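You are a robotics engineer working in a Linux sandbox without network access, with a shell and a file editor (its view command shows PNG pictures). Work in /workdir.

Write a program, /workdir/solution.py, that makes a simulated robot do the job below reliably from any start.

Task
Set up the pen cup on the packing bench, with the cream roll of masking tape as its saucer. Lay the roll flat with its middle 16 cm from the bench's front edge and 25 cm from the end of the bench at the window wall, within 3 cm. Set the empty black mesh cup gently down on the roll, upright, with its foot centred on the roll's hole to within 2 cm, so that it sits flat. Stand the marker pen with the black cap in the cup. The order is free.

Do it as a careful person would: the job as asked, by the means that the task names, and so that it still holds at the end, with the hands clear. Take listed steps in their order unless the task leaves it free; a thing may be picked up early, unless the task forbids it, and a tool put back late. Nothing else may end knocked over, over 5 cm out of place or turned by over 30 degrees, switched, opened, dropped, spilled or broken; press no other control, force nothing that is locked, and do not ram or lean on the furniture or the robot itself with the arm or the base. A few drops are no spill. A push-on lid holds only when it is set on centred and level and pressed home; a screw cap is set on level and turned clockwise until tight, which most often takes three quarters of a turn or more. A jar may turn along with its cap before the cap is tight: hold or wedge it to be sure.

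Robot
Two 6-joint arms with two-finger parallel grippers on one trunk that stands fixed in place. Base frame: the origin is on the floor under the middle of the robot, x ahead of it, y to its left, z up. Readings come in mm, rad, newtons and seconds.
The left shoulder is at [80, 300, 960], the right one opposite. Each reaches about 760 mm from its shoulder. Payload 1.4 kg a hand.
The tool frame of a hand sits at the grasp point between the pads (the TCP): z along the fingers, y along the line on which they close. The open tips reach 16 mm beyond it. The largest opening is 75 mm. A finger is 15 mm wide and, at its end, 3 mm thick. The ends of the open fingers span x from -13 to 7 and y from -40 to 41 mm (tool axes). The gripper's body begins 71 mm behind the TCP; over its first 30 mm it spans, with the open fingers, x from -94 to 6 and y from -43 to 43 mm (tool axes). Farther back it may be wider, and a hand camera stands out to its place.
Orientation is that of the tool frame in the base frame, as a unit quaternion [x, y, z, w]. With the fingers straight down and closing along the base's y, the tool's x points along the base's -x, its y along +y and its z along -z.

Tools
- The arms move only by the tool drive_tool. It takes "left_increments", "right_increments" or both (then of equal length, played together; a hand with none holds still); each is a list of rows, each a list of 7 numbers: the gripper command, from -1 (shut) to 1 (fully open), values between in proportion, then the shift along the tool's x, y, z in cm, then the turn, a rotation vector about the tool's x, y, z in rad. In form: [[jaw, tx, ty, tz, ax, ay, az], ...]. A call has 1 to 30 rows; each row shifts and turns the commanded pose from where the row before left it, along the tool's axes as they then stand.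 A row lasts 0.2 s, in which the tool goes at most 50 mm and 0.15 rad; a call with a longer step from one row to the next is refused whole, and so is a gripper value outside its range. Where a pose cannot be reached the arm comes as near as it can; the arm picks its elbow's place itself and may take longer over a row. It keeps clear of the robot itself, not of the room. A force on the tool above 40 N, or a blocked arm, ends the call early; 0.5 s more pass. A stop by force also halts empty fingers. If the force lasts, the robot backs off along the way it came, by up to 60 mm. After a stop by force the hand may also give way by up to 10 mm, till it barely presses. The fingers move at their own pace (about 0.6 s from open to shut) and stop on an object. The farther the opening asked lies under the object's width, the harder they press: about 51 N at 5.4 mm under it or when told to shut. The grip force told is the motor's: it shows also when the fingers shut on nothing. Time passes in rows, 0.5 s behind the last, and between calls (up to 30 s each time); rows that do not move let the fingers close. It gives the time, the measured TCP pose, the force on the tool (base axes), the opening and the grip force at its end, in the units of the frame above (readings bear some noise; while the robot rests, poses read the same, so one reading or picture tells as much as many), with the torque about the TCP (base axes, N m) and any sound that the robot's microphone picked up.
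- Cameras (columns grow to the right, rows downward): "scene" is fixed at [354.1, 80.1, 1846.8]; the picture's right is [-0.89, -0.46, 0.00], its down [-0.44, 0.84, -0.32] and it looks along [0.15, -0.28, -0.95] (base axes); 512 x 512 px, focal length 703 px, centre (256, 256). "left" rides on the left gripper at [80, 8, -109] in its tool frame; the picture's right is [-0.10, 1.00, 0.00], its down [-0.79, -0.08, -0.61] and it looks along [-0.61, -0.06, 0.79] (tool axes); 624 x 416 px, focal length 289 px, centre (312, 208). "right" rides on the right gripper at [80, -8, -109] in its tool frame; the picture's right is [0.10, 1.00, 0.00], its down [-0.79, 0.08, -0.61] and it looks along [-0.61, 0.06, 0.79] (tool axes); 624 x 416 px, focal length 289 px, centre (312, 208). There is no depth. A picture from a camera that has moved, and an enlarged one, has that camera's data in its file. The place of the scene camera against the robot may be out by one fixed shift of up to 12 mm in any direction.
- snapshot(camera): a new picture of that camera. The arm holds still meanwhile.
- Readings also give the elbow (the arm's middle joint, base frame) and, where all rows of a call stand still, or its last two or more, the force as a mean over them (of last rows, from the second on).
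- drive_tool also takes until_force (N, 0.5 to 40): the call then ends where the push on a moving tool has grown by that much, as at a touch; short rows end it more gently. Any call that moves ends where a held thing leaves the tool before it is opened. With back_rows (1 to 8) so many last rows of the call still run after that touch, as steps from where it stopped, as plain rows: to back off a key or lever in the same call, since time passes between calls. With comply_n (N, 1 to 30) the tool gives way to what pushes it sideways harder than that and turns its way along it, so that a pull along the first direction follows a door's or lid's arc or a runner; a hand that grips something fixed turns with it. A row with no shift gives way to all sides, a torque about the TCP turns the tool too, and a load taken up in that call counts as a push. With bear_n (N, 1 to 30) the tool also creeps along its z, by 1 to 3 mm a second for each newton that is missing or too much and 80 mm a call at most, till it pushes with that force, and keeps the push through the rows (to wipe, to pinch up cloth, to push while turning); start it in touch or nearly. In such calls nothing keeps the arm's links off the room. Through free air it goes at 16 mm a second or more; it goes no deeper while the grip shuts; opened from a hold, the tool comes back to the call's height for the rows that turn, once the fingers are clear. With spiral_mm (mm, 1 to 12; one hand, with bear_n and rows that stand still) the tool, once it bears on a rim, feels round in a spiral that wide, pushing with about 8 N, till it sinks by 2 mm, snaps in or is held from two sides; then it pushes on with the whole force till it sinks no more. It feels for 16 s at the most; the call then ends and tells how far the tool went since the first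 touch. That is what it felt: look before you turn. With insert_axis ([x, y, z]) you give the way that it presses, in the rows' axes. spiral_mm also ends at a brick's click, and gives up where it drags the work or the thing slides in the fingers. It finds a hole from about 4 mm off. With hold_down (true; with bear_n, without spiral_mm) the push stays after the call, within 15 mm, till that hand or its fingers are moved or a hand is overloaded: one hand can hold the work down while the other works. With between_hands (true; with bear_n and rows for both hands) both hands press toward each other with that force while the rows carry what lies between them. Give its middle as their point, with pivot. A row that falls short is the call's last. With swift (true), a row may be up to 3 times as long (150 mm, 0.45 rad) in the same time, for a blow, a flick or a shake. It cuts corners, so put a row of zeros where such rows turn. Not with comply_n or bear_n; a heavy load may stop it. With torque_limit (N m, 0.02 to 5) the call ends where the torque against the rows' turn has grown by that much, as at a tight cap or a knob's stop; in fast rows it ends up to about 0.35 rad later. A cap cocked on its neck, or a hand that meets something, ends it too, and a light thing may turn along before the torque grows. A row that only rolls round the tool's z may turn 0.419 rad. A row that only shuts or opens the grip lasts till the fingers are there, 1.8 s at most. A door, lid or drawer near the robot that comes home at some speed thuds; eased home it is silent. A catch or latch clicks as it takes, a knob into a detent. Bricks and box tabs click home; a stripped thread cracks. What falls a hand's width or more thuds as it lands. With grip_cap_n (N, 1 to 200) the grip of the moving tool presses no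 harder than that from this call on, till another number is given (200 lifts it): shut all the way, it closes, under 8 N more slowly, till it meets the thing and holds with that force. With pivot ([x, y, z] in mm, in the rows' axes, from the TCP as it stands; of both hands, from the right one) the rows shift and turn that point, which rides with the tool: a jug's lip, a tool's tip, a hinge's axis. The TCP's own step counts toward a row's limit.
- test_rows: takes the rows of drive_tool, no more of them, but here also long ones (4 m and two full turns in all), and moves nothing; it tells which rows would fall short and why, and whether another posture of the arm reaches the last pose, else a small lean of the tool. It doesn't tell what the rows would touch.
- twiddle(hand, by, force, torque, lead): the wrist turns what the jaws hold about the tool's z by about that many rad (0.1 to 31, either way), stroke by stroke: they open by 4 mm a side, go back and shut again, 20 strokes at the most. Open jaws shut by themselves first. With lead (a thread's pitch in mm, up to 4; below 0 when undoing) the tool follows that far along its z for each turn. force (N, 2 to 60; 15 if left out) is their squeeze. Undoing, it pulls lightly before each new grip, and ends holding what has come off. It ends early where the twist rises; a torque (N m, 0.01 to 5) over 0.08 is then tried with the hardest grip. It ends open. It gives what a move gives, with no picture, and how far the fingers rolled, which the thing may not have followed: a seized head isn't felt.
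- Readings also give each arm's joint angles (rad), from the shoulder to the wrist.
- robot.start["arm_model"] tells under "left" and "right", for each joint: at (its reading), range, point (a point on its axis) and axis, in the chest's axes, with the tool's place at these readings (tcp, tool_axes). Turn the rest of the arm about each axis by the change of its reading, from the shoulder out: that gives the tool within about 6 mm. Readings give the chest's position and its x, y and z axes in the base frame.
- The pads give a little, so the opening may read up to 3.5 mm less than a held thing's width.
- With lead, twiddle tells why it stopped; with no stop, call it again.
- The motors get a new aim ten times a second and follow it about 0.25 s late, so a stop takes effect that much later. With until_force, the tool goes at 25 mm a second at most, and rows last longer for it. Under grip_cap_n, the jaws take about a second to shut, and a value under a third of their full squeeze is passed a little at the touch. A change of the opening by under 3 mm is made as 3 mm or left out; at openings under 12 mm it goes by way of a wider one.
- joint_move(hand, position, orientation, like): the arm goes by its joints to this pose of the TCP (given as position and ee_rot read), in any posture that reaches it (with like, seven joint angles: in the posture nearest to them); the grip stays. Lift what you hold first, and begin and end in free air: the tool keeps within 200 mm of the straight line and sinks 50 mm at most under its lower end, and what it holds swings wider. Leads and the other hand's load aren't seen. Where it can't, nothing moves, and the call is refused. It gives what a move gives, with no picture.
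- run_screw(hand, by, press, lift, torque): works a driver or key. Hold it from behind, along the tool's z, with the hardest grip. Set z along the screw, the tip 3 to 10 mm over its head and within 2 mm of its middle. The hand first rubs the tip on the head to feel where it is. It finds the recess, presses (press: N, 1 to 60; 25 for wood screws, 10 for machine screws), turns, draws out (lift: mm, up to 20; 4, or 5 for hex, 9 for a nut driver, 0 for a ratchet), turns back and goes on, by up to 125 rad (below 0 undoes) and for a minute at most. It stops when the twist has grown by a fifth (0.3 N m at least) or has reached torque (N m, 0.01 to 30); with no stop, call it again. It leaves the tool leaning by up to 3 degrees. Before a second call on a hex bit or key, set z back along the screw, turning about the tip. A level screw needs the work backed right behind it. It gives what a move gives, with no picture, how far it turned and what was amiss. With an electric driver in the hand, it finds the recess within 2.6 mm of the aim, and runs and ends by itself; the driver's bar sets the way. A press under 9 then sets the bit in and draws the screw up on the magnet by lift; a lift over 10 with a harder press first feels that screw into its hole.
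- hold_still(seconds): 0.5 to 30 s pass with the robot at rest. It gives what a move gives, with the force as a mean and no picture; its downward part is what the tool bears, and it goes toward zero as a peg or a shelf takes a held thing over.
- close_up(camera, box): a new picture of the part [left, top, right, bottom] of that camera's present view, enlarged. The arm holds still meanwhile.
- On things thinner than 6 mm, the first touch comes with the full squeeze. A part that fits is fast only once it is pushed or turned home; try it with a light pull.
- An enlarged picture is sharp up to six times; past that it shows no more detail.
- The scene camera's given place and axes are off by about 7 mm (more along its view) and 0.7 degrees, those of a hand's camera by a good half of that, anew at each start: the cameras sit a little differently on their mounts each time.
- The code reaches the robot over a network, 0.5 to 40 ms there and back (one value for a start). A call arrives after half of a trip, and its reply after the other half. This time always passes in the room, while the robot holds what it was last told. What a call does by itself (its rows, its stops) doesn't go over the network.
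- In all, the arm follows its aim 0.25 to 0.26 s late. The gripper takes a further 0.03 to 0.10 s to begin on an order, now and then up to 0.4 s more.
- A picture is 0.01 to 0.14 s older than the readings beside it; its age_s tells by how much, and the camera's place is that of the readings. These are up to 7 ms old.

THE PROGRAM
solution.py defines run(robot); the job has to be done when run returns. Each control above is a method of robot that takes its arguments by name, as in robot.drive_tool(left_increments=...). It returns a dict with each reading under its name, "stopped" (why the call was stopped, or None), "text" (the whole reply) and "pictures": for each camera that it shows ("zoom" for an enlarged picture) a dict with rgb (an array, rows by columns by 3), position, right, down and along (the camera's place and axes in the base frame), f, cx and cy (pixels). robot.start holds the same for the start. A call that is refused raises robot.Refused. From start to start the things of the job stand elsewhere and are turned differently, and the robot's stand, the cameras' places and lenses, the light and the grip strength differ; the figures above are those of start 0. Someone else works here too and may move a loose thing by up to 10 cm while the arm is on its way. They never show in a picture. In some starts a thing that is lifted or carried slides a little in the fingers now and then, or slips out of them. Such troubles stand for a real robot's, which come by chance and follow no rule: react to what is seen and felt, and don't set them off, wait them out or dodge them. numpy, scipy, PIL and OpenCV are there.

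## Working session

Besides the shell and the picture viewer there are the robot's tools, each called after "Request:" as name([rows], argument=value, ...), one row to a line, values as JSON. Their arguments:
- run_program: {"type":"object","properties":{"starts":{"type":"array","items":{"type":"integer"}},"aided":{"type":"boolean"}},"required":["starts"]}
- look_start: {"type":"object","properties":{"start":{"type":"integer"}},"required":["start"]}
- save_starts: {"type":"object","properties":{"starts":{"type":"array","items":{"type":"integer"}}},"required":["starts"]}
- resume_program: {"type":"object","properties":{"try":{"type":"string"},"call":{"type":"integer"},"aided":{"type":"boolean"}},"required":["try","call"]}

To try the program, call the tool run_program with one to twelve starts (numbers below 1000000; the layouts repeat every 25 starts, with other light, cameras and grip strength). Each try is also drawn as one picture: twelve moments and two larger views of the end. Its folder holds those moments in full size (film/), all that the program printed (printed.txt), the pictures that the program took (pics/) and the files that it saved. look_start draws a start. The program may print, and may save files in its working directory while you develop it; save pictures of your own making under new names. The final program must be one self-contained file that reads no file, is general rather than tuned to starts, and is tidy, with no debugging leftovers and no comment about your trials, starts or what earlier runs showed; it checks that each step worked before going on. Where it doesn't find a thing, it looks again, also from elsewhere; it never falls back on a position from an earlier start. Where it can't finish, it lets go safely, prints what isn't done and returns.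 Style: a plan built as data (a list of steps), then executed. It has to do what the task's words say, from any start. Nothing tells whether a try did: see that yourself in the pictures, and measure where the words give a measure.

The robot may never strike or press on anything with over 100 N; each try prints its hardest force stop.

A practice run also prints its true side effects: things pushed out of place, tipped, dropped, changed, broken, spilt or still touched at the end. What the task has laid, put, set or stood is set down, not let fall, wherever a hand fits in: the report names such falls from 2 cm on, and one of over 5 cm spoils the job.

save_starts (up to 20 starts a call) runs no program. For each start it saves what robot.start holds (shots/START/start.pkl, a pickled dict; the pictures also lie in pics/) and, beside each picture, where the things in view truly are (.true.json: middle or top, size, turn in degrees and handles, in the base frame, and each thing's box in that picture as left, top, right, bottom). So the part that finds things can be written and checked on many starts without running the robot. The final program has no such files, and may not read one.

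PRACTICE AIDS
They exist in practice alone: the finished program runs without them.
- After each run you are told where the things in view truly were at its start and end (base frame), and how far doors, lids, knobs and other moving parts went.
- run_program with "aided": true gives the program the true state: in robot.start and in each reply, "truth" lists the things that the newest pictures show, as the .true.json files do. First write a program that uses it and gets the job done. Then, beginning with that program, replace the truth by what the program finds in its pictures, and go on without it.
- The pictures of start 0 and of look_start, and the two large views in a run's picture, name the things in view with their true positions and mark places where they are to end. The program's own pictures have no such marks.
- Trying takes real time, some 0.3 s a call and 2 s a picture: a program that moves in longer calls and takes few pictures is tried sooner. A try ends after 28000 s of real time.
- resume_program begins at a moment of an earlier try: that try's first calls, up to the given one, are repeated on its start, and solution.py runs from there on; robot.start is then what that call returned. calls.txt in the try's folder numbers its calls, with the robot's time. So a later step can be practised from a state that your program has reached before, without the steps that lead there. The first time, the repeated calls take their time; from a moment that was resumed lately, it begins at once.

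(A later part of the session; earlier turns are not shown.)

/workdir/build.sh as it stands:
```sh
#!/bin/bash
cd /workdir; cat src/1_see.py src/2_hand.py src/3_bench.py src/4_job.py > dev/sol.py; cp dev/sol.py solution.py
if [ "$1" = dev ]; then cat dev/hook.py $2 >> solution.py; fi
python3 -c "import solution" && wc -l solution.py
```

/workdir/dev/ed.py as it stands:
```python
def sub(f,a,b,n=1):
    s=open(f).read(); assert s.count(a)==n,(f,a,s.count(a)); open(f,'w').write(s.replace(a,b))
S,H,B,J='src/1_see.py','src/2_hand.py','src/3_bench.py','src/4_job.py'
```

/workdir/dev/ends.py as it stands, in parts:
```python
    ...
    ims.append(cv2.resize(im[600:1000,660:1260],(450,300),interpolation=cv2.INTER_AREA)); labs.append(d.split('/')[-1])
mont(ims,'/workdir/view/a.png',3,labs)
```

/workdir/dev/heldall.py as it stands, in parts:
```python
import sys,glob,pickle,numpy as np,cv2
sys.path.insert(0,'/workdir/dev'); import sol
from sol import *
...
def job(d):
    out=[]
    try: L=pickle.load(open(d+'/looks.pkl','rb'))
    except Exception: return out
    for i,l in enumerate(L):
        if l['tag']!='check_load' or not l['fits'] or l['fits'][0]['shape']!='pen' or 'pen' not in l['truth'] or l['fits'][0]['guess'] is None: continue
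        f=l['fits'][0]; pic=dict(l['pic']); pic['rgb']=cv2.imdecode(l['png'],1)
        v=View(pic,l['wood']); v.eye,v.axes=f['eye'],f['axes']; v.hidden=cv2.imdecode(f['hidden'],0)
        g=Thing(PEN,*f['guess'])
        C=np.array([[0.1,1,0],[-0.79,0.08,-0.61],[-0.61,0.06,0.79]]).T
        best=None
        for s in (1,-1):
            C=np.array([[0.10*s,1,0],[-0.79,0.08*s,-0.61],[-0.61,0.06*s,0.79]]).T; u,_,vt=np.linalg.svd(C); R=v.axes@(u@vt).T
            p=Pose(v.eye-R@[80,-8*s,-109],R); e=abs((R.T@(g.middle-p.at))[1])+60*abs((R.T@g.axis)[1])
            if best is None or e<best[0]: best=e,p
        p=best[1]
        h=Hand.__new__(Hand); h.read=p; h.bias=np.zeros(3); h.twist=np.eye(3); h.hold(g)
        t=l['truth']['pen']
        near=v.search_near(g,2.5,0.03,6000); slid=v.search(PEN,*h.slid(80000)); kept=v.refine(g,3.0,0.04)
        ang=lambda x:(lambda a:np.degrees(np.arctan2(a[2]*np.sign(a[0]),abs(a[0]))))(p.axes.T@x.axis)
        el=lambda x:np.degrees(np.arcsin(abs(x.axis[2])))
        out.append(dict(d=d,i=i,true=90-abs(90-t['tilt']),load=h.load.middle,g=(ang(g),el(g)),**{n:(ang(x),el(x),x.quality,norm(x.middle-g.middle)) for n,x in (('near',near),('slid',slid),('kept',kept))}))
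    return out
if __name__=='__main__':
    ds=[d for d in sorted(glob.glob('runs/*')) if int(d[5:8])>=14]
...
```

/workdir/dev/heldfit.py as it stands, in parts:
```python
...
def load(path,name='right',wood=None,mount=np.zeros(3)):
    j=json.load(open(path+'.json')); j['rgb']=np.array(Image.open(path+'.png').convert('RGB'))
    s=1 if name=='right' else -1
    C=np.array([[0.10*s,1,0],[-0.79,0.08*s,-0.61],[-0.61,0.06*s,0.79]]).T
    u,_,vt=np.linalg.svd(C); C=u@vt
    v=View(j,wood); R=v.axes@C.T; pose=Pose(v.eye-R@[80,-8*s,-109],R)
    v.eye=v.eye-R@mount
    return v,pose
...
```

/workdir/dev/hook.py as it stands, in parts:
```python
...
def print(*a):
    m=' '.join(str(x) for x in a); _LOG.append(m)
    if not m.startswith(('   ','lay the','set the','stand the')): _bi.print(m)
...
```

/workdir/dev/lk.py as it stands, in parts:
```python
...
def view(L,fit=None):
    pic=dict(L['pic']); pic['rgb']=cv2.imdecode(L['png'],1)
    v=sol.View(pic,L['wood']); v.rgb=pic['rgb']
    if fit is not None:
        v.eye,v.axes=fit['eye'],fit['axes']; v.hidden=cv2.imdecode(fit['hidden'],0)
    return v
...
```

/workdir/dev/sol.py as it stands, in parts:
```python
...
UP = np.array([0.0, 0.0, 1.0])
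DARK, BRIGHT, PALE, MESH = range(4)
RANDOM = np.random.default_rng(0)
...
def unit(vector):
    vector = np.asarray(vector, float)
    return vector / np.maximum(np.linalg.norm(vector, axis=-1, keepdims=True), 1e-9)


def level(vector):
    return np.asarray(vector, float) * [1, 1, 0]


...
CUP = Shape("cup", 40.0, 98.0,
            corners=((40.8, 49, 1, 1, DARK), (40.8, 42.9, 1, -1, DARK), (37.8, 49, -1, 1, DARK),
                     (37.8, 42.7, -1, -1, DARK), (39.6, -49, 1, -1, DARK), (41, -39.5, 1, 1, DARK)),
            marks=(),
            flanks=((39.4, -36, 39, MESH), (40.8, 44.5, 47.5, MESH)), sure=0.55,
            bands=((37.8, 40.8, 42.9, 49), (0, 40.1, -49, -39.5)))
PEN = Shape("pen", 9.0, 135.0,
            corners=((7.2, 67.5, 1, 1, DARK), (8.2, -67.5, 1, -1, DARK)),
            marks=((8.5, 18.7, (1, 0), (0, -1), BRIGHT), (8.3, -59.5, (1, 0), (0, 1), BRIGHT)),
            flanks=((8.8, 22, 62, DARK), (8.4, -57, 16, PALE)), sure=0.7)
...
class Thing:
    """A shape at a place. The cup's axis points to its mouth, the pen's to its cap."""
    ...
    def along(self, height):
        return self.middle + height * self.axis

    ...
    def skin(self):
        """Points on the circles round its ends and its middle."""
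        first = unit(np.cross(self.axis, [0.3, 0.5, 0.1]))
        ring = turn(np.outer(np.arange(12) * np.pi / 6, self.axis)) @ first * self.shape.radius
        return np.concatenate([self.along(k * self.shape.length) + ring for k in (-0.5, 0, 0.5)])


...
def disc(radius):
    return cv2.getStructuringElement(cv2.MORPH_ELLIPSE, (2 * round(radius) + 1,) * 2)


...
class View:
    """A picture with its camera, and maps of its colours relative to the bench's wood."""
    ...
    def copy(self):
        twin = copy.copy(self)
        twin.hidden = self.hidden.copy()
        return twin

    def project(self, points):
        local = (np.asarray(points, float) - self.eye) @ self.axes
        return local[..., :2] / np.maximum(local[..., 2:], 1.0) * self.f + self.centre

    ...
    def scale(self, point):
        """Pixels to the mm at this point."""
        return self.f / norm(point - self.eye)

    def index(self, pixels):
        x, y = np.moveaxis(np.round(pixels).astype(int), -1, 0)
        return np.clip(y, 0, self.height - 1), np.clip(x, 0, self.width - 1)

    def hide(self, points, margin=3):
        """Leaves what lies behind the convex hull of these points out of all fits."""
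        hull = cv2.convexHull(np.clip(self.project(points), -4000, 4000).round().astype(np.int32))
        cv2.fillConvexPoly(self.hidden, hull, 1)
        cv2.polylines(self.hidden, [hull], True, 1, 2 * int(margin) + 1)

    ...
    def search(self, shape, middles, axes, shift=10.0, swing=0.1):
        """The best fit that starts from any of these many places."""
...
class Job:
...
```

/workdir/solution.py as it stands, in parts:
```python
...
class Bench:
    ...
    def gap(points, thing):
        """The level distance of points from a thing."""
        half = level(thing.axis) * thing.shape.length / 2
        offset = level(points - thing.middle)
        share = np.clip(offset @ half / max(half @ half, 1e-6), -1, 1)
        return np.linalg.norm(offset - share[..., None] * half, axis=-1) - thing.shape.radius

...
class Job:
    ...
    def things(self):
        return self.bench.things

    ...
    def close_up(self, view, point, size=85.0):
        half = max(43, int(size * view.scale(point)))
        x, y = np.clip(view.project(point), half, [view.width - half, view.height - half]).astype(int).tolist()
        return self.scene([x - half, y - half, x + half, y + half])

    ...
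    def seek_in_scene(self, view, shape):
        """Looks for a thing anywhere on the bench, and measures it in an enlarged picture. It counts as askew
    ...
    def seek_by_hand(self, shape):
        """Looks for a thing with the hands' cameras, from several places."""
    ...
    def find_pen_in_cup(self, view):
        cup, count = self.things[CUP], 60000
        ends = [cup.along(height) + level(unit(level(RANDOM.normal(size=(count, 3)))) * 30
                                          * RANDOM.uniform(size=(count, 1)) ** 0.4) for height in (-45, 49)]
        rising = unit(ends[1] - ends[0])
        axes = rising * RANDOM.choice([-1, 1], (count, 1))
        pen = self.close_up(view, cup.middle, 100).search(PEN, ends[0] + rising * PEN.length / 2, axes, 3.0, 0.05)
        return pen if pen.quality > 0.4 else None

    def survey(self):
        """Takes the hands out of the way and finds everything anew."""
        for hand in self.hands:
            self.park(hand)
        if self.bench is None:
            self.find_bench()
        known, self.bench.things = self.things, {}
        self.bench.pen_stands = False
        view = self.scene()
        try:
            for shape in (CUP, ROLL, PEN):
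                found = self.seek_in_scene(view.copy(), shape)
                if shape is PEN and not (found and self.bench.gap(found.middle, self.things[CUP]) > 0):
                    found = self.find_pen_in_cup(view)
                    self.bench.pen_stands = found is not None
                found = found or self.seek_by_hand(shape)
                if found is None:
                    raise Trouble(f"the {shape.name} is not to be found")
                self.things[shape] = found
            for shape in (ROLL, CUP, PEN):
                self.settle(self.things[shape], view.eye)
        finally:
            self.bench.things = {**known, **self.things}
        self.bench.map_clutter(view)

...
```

```bash
cd /workdir && grep -n "" runs/053_start54/log.txt | cut -c1-210 | sed -n '/stand the pen/,$p' | grep -v "search cup\|search roll\|refine" | head -70; for s in 51 53 61; do grep -B3 "reach that far" runs/053_start$s/log.txt | cut -c1-200; done
```

```text
121:stand the pen in the cup
122:   [98 t106] choose: right tilt -2 turn 0 side 1
123:   [98 t106] choose: right tilt -2 turn 0 side 1
127:   [102 t114] recheck: saw cup roll pen
128:      v42 search pen [367.  -32.5 846.3] [0.03, -1.0, -0.0] q1.00 s0.82
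129:   [102 t114] match: right pen d[ -2.    5.7 -12.7] 0.2deg bias [-8.5 19.5 -1.6] twist [0.3 2.9 0.4] mounts 5
130:   [102 t114] choose: right tilt 2 turn 0 side 1
131:      v44 search pen [366.4 -37.6 861.4] [0.02, -1.0, 0.0] q1.00 s0.72
132:   [105 t117] match: right pen d[-2.6  0.6  2.4] 0.2deg bias [-11.   20.2   0.8] twist [0.3 2.9 0.3] mounts 5
133:   [109 t121] sink: miss [-0.4  0.8 -1.8] [-0.4  0.1 -0.3] lag [-0.4  0.6  3.6] F 1.3
134:      v45 search pen [368.  -37.1 859. ] [0.03, -1.0, 0.0] q1.00 s0.72
135:   [110 t121] match: right pen d[-1.   1.1 -0. ] 0.1deg bias [-12.   21.3   0.8] twist [0.2 2.9 0.4] mounts 5
136:   [115 t125] sink: miss [ 0.1 -0.7  0.8] [-0.4  0.1 -0.1] lag [-0.1  0.2  2.9] F 2.2
137:   [116 t126] set_jaw: 0 -> 15.7
138:      v46 search pen [366.1 -40.5 886.2] [0.04, -1.0, 0.01] q1.00 s0.53
139:      v46 search pen [365.8 -39.7 881.5] [0.04, -1.0, -0.06] q1.00 s0.57
141:   [119 t130] check_load: [47.1  1.1 12.5] [0.999, -0.014, 0.035] tilt 89.7 err [ 1.8 -0.6  1. ] open 15.7 TRUE roll[455, -52, 862]t0 cup[461, -55, 924]t0 pen[357, -30, 885]t2
143:   [120 t130] recheck: saw cup
144:      v48 search pen [ 369.3 -130.7  967.8] [-0.69, -0.18, -0.7] q0.90 s0.51
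145:      v48 search pen [ 360.7 -135.9  970.8] [-0.74, -0.23, -0.64] q1.00 s0.50
147:   [124 t141] check_load: [46.2  0.6 -4.6] [0.968, 0.0, -0.251] tilt 129.4 err [ 5.4 -8.   8.8] open 15.7 TRUE roll[455, -52, 862]t0 cup[461, -55, 924]t0 pen[348, -118, 962]t42
148:the pen has slid in the fingers
149:      v49 search pen [354.1 -78.4 989.6] [-0.72, 0.05, -0.69] q0.86 s0.51
150:      v49 search pen [354.9 -78.3 989.4] [-0.72, 0.05, -0.69] q0.86 s0.51
152:   [126 t144] check_load: [46.1  0.1 -4.3] [0.969, 0.0, -0.248] tilt 131.3 err [ 3.4 -5.9  8.9] open 15.7 TRUE roll[455, -52, 862]t0 cup[461, -55, 924]t0 pen[339, -63, 982]t43
153:   stripes 0.95
155:   [127 t144] match: right cup d[ 1.9 -3.6  4.8] 2.6deg bias [-7.7 14.   7.4] twist [ 1.4  1.6 -1.5] mounts 5
156:the right arm can't reach that far
157:   [143 t164] sink: miss [1.3 3.1 4.1] [-0.  -0.2  0. ] lag [ 2.8 11.5 22.9] F 6.9
158:   !! call 144 None ["right hand out of reach, approached as far as the arm can: row 1 (row 1: the arm can't take that pose from this posture; short by 0.0 mm and 0.052 rad)"]
159:   release marker pen fell [-1.  0. -2.]
166:      v51 search pen [366.3 -25.7 855.3] [-0.04, -1.0, 0.0] q1.00 s1.00
167:      v54 search pen [363.9 -23.3 845.4] [-0.05, -1.0, -0.01] q1.00 s1.00
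168:      v54 search pen [364.2 -23.6 846.8] [-0.04, -1.0, 0.0] q0.99 s1.00
169:   [151 t173] survey: corner [ 297.1 -309.1] -0.2 dz -8.8 cup [170.5 245.1] z924 t0 roll [164.3 247.8] z862 t0 pen [ 69.2 283.4] z859 t90 stands False TRUE roll[455, -52, 862]t0 cup[461, -55, 924]t0 pen[358
170:stand the pen in the cup
171:   [151 t173] choose: right tilt -2 turn 0 side 1
172:   [151 t173] choose: right tilt -2 turn 0 side 1
176:   [155 t182] recheck: saw cup roll pen
177:      v55 search pen [371.1 -28.3 857.4] [-0.05, -1.0, -0.0] q1.00 s0.81
178:   [155 t182] match: right pen d[ 3.9 -2.3 -1.6] 0.3deg bias [-8.1 19.  -0.8] twist [0.2 2.9 0.2] mounts 5
179:   [155 t182] choose: right tilt -2 turn 0 side 1
180:      v57 search pen [365.1 -24.4 861.3] [-0.05, -1.0, 0.01] q1.00 s0.71
181:   [158 t184] match: right pen d[-2.1  1.6  2.3] 0.3deg bias [-10.2  20.6   1.5] twist [0.2 2.9 0.2] mounts 5
182:   [163 t189] sink: miss [1.3 1.1 0.5] [ 0.5 -0.1  0.3] lag [ 6.9 -2.4  9.9] F 1.8
183:      v58 search pen [365.8 -24.8 858.4] [-0.04, -1.0, -0.0] q1.00 s0.71
184:   [164 t189] match: right pen d[-1.5  1.2 -0.6] 0.1deg bias [-11.8  21.8   0.9] twist [0.2 2.9 0.3] mounts 5
185:   [172 t196] sink: miss [0.7 1.4 1. ] [ 0.5 -0.4 -0. ] lag [ 6.6 -1.7 14.1] F 4.8
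186:   [173 t197] set_jaw: 0 -> 15.7
187:      v59 search pen [365.2 -27.1 885.9] [-0.06, -1.0, -0.0] q1.00 s0.51
188:      v59 search pen [365.2 -26.8 884.8] [-0.06, -1.0, -0.02] q1.00 s0.51
190:   [177 t201] check_load: [49.4  2.7  7.8] [0.999, 0.009, -0.051] tilt 90.0 err [ 2.  -0.3  2. ] open 15.7 TRUE roll[455, -52, 862]t0 cup[461, -55, 924]t0 pen[356, -17, 884]t0
192:   [178 t201] recheck: saw cup
193:      v61 search pen [ 371.8 -136.1  966.3] [-0.6, -0.16, -0.79] q1.00 s0.49
194:      v61 search pen [ 372.5 -135.6  966. ] [-0.59, -0.15, -0.79] q1.00 s0.49
196:   [180 t208] check_load: [50.  1.  7.] [0.999, 0.011, -0.044] tilt 141.8 err [ 6.4 -8.3  8.4] open 15.7 TRUE roll[455, -52, 862]t0 cup[461, -55, 924]t0 pen[358, -118, 958]t52
197:   stripes 0.86
199:   [181 t208] match: right cup d[ 5.  -9.4  6.3] 0.5deg bias [-6.2 12.2  7.6] twist [ 0.4  2.6 -0. ] mounts 5
200:   stripes 0.88
201:   stripes 0.89
202:   [203 t235] sink: miss [1.3 1.1 7.6] [ 0.5 -0.9 -0. ] lag [ 3.8 -2.8 10.1] F 0.8
203:   release marker pen fell [ 4. -2. -1.]
210:      v65 search pen [ 752.6 -168.   859.9] [-1.0, -0.01, -0.0] q0.72 s0.69
211:      v68 search pen [ 752.2 -168.6  876.1] [-1.0, -0.02, -0.03] q0.58 s0.70
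212:      v68 search pen [ 751.6 -168.9  882.8] [-1.0, -0.02, 0.0] q0.58 s0.71
213:      v65 search pen [ 767.4 -168.5  877.4] [0.98, 0.03, -0.18] q0.78 s0.64
214:      v69 search pen [ 768.3 -168.8  883.8] [1.0, 0.02, -0.06] q0.63 s0.65
215:      v69 search pen [ 767.2 -169.4  896.9] [1.0, 0.02, 0.0] q0.67 s0.64
216:      v70 search pen [478.7 -53.2 942.8] [0.02, -0.28, 0.96] q0.38 s1.00
217:      v71 search pen [523.7 -88.6 853.2] [0.9, 0.43, 0.03] q0.52 s0.62
   [117 t125] check_load: [44.9 -1.6 22.6] [0.972, -0.01, 0.237] tilt 89.4 err [-1.4 -1.3  1.4] open 15.7 TRUE roll[503, -101, 862]t0 cup[513, -103, 924]t0 pen[381, -40, 882]t4
      v40 refine cup d[-0.8  0.1 -0. ] q0.81 s0.73
   [118 t125] recheck: saw cup
the right arm can't reach that far
   [115 t127] check_load: [46.3  0.3 20.4] [0.986, 0.015, 0.165] tilt 89.5 err [-0.8 -1.2  1.3] open 15.7 TRUE roll[554, -48, 862]t0 cup[563, -48, 924]t0 pen[429, 18, 881]t4
      v39 refine cup d[ 0.1  0.2 -0. ] q0.79 s0.90
   [116 t127] recheck: saw cup
the right arm can't reach that far
   [118 t128] check_load: [46.5 -1.  18.3] [0.988, -0.002, 0.157] tilt 88.8 err [-0.1 -2.2  2.1] open 15.5 TRUE roll[503, -52, 862]t0 cup[510, -57, 924]t0 pen[385, -84, 882]t1
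      v43 refine cup d[0.7 0.3 0. ] q0.78 s1.00
   [119 t128] recheck: saw cup
the right arm can't reach that far
```

View /workdir/runs/053_start54/film.png

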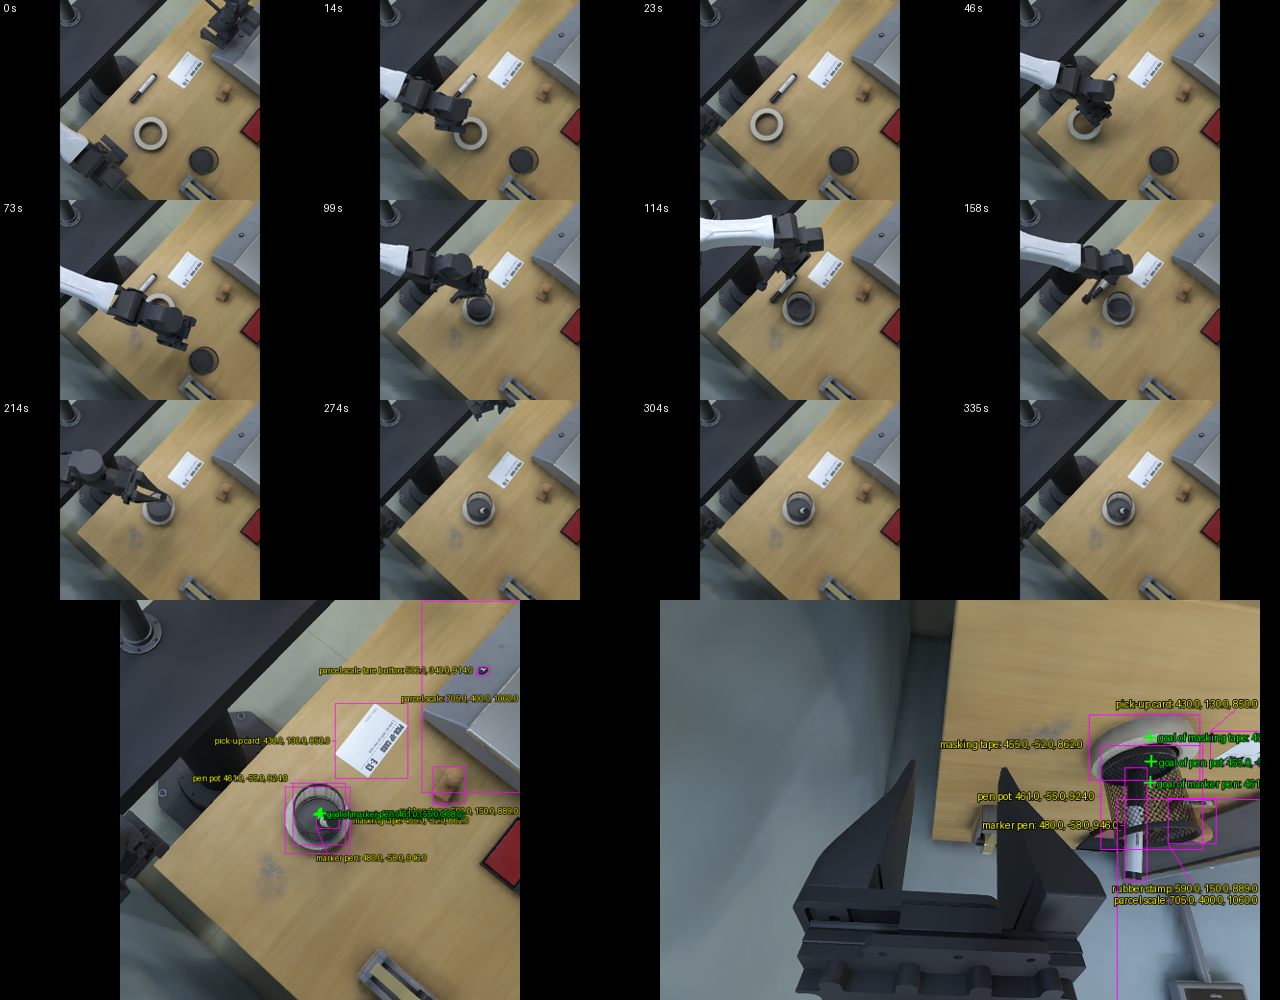

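```bash
cd /workdir && ./build.sh >/dev/null && cat > dev/incup.py <<'EOF'
import sys,glob,json,pickle,numpy as np,cv2
sys.path.insert(0,'/workdir/dev'); import sol
from sol import *
from multiprocessing import Pool
def items(d):
    try: L=pickle.load(open(d+'/looks.pkl','rb'))
    except Exception: return
    n=0
    for i,l in enumerate(L):
        if l['tag']!='survey' or l['pic']['f']<1500 or not l['fits'] or l['fits'][0]['shape']!='cup': continue
        f=max(l['fits'],key=lambda f:f['q']); T=l['truth']
        if f['q']<0.55 or f['axis'][2]<0.99 or 'pen' not in T or 'cup' not in T or T['cup']['centre'][2]<920: continue
        inside=np.hypot(*(np.subtract(T['pen']['centre'],T['cup']['centre'])[:2]))<40 and T['pen']['centre'][2]>930
        yield i,l,f,inside
def job(d):
    out=[];seen=set()
    for i,l,f,inside in items(d):
        if inside in seen: continue
        seen.add(inside)
        pic=dict(l['pic']); pic['rgb']=cv2.imdecode(l['png'],1)
        v=View(pic,l['wood']); v.eye,v.axes=f['eye'],f['axes']
        cup=Thing(CUP,f['middle'],UP)
        j=Job.__new__(Job); j.bench=type('B',(),{'things':{CUP:cup}})(); j.close_up=lambda *a:v
        count=60000
        ends=[cup.along(h)+level(unit(level(RANDOM.normal(size=(count,3))))*30*RANDOM.uniform(size=(count,1))**0.4) for h in(-45,49)]
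        rising=unit(ends[1]-ends[0]); axes=rising*RANDOM.choice([-1,1],(count,1))
        pen=v.search(PEN,ends[0]+rising*PEN.length/2,axes,3.0,0.05)
        # solid white in the mouth
        m=np.zeros_like(v.hidden); w=v.copy(); w.hide(cup.skin()[24:],0); s=v.scale(cup.middle)
        white=cv2.morphologyEx(((v.cues[PALE]>0.6)&(v.light>-0.2)).astype(np.uint8),cv2.MORPH_OPEN,disc(2.2*s))
        out.append((d,i,inside,pen.quality,float((white&w.hidden).sum()/s/s)))
    return out
if __name__=='__main__':
    ds=[d for d in sorted(glob.glob('runs/*')) if int(d[5:8])>=11]
    with Pool(2) as P: R=sum(P.map(job,ds,1),[])
    pickle.dump(R,open('dev/incup.pkl','wb'))
    for k in (True,False):
        print(k,sum(r[2]==k for r in R),np.sort([r[3] for r in R if r[2]==k]).round(2)[::1 if k else -1][:30], np.sort([r[4] for r in R if r[2]==k]).round()[::1 if k else -1][:30])
EOF
time OMP_NUM_THREADS=1 python3 dev/incup.py
```

```text
True 87 [0.37 0.42 0.43 0.44 0.6  0.64 0.64 0.67 0.67 0.67 0.68 0.68 0.68 0.68
 0.69 0.69 0.69 0.69 0.7  0.7  0.7  0.7  0.7  0.71 0.71 0.71 0.71 0.71
 0.71 0.71] [144. 214. 240. 248. 252. 270. 321. 334. 344. 353. 383. 395. 397. 414.
 429. 432. 465. 466. 492. 493. 503. 516. 518. 520. 522. 529. 539. 542.
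 545. 575.]
False 92 [0.49 0.46 0.43 0.42 0.42 0.41 0.4  0.4  0.4  0.4  0.4  0.4  0.4  0.39
 0.39 0.39 0.39 0.38 0.38 0.37 0.37 0.37 0.37 0.37 0.37 0.37 0.37 0.37
 0.37 0.37] [82. 22.  5.  2.  0.  0.  0.  0.  0.  0.  0.  0.  0.  0.  0.  0.  0.  0.
  0.  0.  0.  0.  0.  0.  0.  0.  0.  0.  0.  0.]
real	0m36.419s
user	1m4.320s
sys	0m5.418s
```

```bash
cd /workdir && python3 - <<'EOF'
import pickle,numpy as np,cv2,sys
sys.path.insert(0,'dev'); from sol import *
R=pickle.load(open('dev/incup.pkl','rb'))
S=sorted([r for r in R if r[2]],key=lambda r:r[4])[:5]+sorted([r for r in R if not r[2]],key=lambda r:-r[4])[:5]
T=[]
for d,i,ins,q,a in S:
    l=pickle.load(open(d+'/looks.pkl','rb'))[i]; f=max(l['fits'],key=lambda f:f['q'])
    pic=dict(l['pic']); pic['rgb']=cv2.imdecode(l['png'],1); v=View(pic,l['wood']); v.eye,v.axes=f['eye'],f['axes']
    cup=Thing(CUP,f['middle'],UP); s=v.scale(cup.middle)
    white=cv2.morphologyEx(((v.cues[PALE]>0.6)&(v.light>-0.2)).astype(np.uint8),cv2.MORPH_OPEN,disc(2.2*s))
    v.hide(cup.skin()[24:],0)
    im=np.ascontiguousarray(pic['rgb'][...,::-1])
    cv2.drawContours(im,cv2.findContours(white&v.hidden,0,1)[0],-1,(0,0,255),1)
    im=cv2.resize(im,(340,340)); cv2.putText(im,f"{d[5:]} {ins} q{q:.2f} a{a:.0f}",(3,14),0,0.45,(0,255,0)); T.append(im)
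cv2.imwrite('view/a.png',np.vstack([np.hstack(T[:5]),np.hstack(T[5:])]))
EOF
```

```text
(no output)
```

View /workdir/view/a.png

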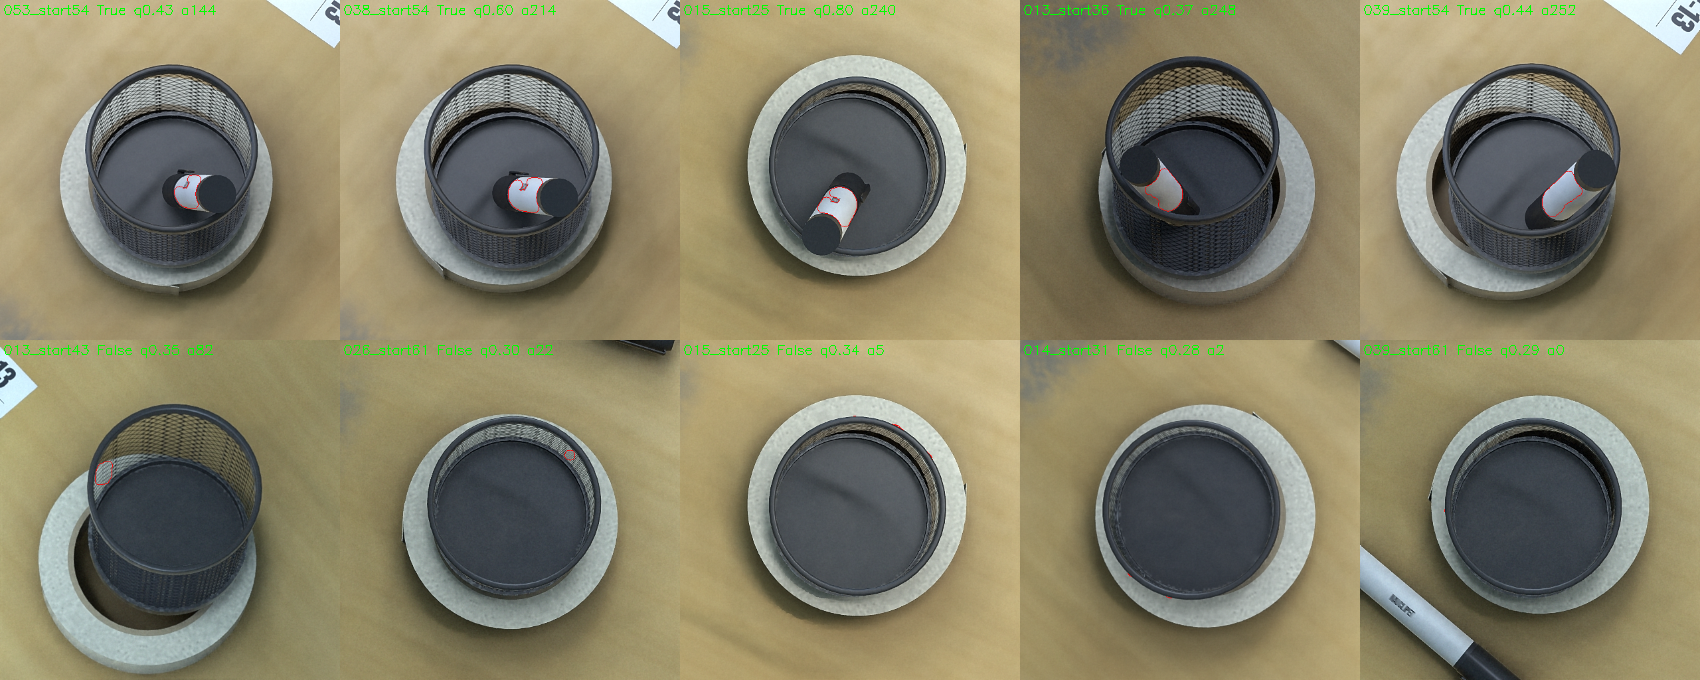

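```bash
cd /workdir && python3 - <<'EOF'
import pickle,numpy as np,cv2,sys
sys.path.insert(0,'dev'); from sol import *
R=pickle.load(open('dev/incup.pkl','rb')); O=[]; cache={}
for d,i,ins,q,a in R:
    if d not in cache: cache={d:pickle.load(open(d+'/looks.pkl','rb'))}
    l=cache[d][i]; f=max(l['fits'],key=lambda f:f['q'])
    pic=dict(l['pic']); pic['rgb']=cv2.imdecode(l['png'],1); v=View(pic,l['wood']); v.eye,v.axes=f['eye'],f['axes']
    cup=Thing(CUP,f['middle'],UP); count=20000
    e=cup.along(-45)+level(unit(level(RANDOM.normal(size=(count,3))))*30*RANDOM.uniform(size=(count,1))**0.4)
    at=v.index(v.project(e))
    O.append((ins,q,*[np.mean(v.light[at]>t) for t in(-0.2,0.0)],np.percentile(v.light[at],98)))
O=np.array(O); np.set_printoptions(precision=3,suppress=True,linewidth=200)
A,B=O[O[:,0]==1],O[O[:,0]==0]
print(A[np.argsort(A[:,2])][:16,1:].T); print(A[np.argsort(A[:,1])][:6,1:].T); print(B[np.argsort(-B[:,4])][:10,1:].T)
EOF
```

```text
[[ 0.709  0.733  0.757  0.794  0.756  0.737  0.744  0.777  0.725  0.756  0.791  0.726  0.751  0.733  0.714  0.726]
 [ 0.     0.001  0.002  0.002  0.003  0.003  0.003  0.005  0.006  0.007  0.007  0.007  0.008  0.011  0.012  0.019]
 [ 0.     0.001  0.001  0.002  0.     0.     0.001  0.005  0.002  0.006  0.006  0.006  0.007  0.011  0.01   0.019]
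 [-0.541 -0.452 -0.459 -0.523 -0.453 -0.467 -0.461 -0.452 -0.32  -0.455 -0.497 -0.362 -0.49  -0.432 -0.35  -0.266]]
[[0.367 0.415 0.431 0.443 0.599 0.636]
 [0.097 0.113 0.055 0.111 0.067 0.076]
 [0.069 0.08  0.044 0.071 0.055 0.074]
 [0.281 0.253 0.243 0.236 0.313 0.352]]
[[ 0.421  0.354  0.4    0.355  0.388  0.318  0.343  0.353  0.375  0.334]
 [ 0.015  0.006  0.006  0.005  0.005  0.     0.     0.     0.004  0.013]
 [ 0.     0.     0.     0.     0.     0.     0.     0.     0.     0.   ]
 [-0.287 -0.292 -0.298 -0.303 -0.306 -0.31  -0.31  -0.312 -0.315 -0.327]]
```

```bash
cd /workdir && python3 - <<'EOF'
import sys; sys.path.insert(0,'dev')
from ed import *
sub(J, '''        pen = self.close_up(view, cup.middle, 100).search(PEN, ends[0] + rising * PEN.length / 2, axes, 3.0, 0.05)
        return pen if pen.quality > 0.4 else None
''', '''        close = self.close_up(view, cup.middle, 100)
        pen = close.search(PEN, ends[0] + rising * PEN.length / 2, axes, 3.0, 0.05)
        # Seen end on, its outline fits poorly, but then its white barrel shows against the cup's black floor.
        floor = close.index(close.project(ends[0]))
        white = np.mean((close.light[floor] > 0) & (close.cues[PALE][floor] > 0.5))
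        return pen if pen.quality > 0.58 or white > 0.015 else None
''')
EOF
./build.sh && awk 'length>120' solution.py | wc -l && python3 - <<'EOF'
import pickle,numpy as np,cv2,sys
sys.path.insert(0,'/workdir/dev'); from sol import *
R=pickle.load(open('/workdir/dev/incup.pkl','rb')); O=[]; cache={}
for d,i,ins,q,a in R:
    if d not in cache: cache={d:pickle.load(open('/workdir/'+d+'/looks.pkl','rb'))}
    l=cache[d][i]; f=max(l['fits'],key=lambda f:f['q'])
    pic=dict(l['pic']); pic['rgb']=cv2.imdecode(l['png'],1); v=View(pic,l['wood']); v.eye,v.axes=f['eye'],f['axes']
    cup=Thing(CUP,f['middle'],UP)
    j=Job.__new__(Job); j.bench=type('B',(),{'things':{CUP:cup}})(); j.close_up=lambda *a:v
    O.append((ins,j.find_pen_in_cup(v) is not None))
import collections; print(collections.Counter(O))
EOF
```

```text
1578 solution.py
0
Counter({(np.False_, False): 92, (True, True): 87})
```

```bash
cd /workdir && python3 - <<'EOF'
import sys; sys.path.insert(0,'dev')
from ed import *
sub(J, '''                found = self.seek_in_scene(view.copy(), shape)
                if shape is PEN and not (found and self.bench.gap(found.middle, self.things[CUP]) > 0):
                    found = self.find_pen_in_cup(view)
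                    self.bench.pen_stands = found is not None
                found = found or self.seek_by_hand(shape)
''', '''                found = self.find_pen(view) if shape is PEN else self.seek_in_scene(view.copy(), shape)
                found = found or self.seek_by_hand(shape)
''')
sub(J, '''    def survey(self):
''', '''    def find_pen(self, view):
        """Finds the pen on the bench or in the cup, and notes whether it stands there."""
        lying = self.seek_in_scene(view.copy(), PEN)
        if lying and lying.quality > 0.85 and self.bench.gap(lying.middle, self.things[CUP]) > 0:
            return lying
        standing = self.find_pen_in_cup(view)
        self.bench.pen_stands = standing is not None
        return standing or lying

    def survey(self):
''')
EOF
./build.sh && awk 'length>120' solution.py | wc -l && time python3 dev/fake.py 0 4 2>&1 | tail -5; cp solution.py cand_054.py; rm -rf src_054; cp -r src src_054
```

```text
1584 solution.py
0
ok  10 0  ('r', 2, 12, -1) 4 []
ok  10 1 cup->[335.3 132.9] ('r', 2, 16, -1) 4 []
ok  10 3 roll->[158.   83.5] ('r', 2, 12, -1) 4 []
bad 0
real	2m7.536s
user	4m10.403s
sys	0m1.115s
```

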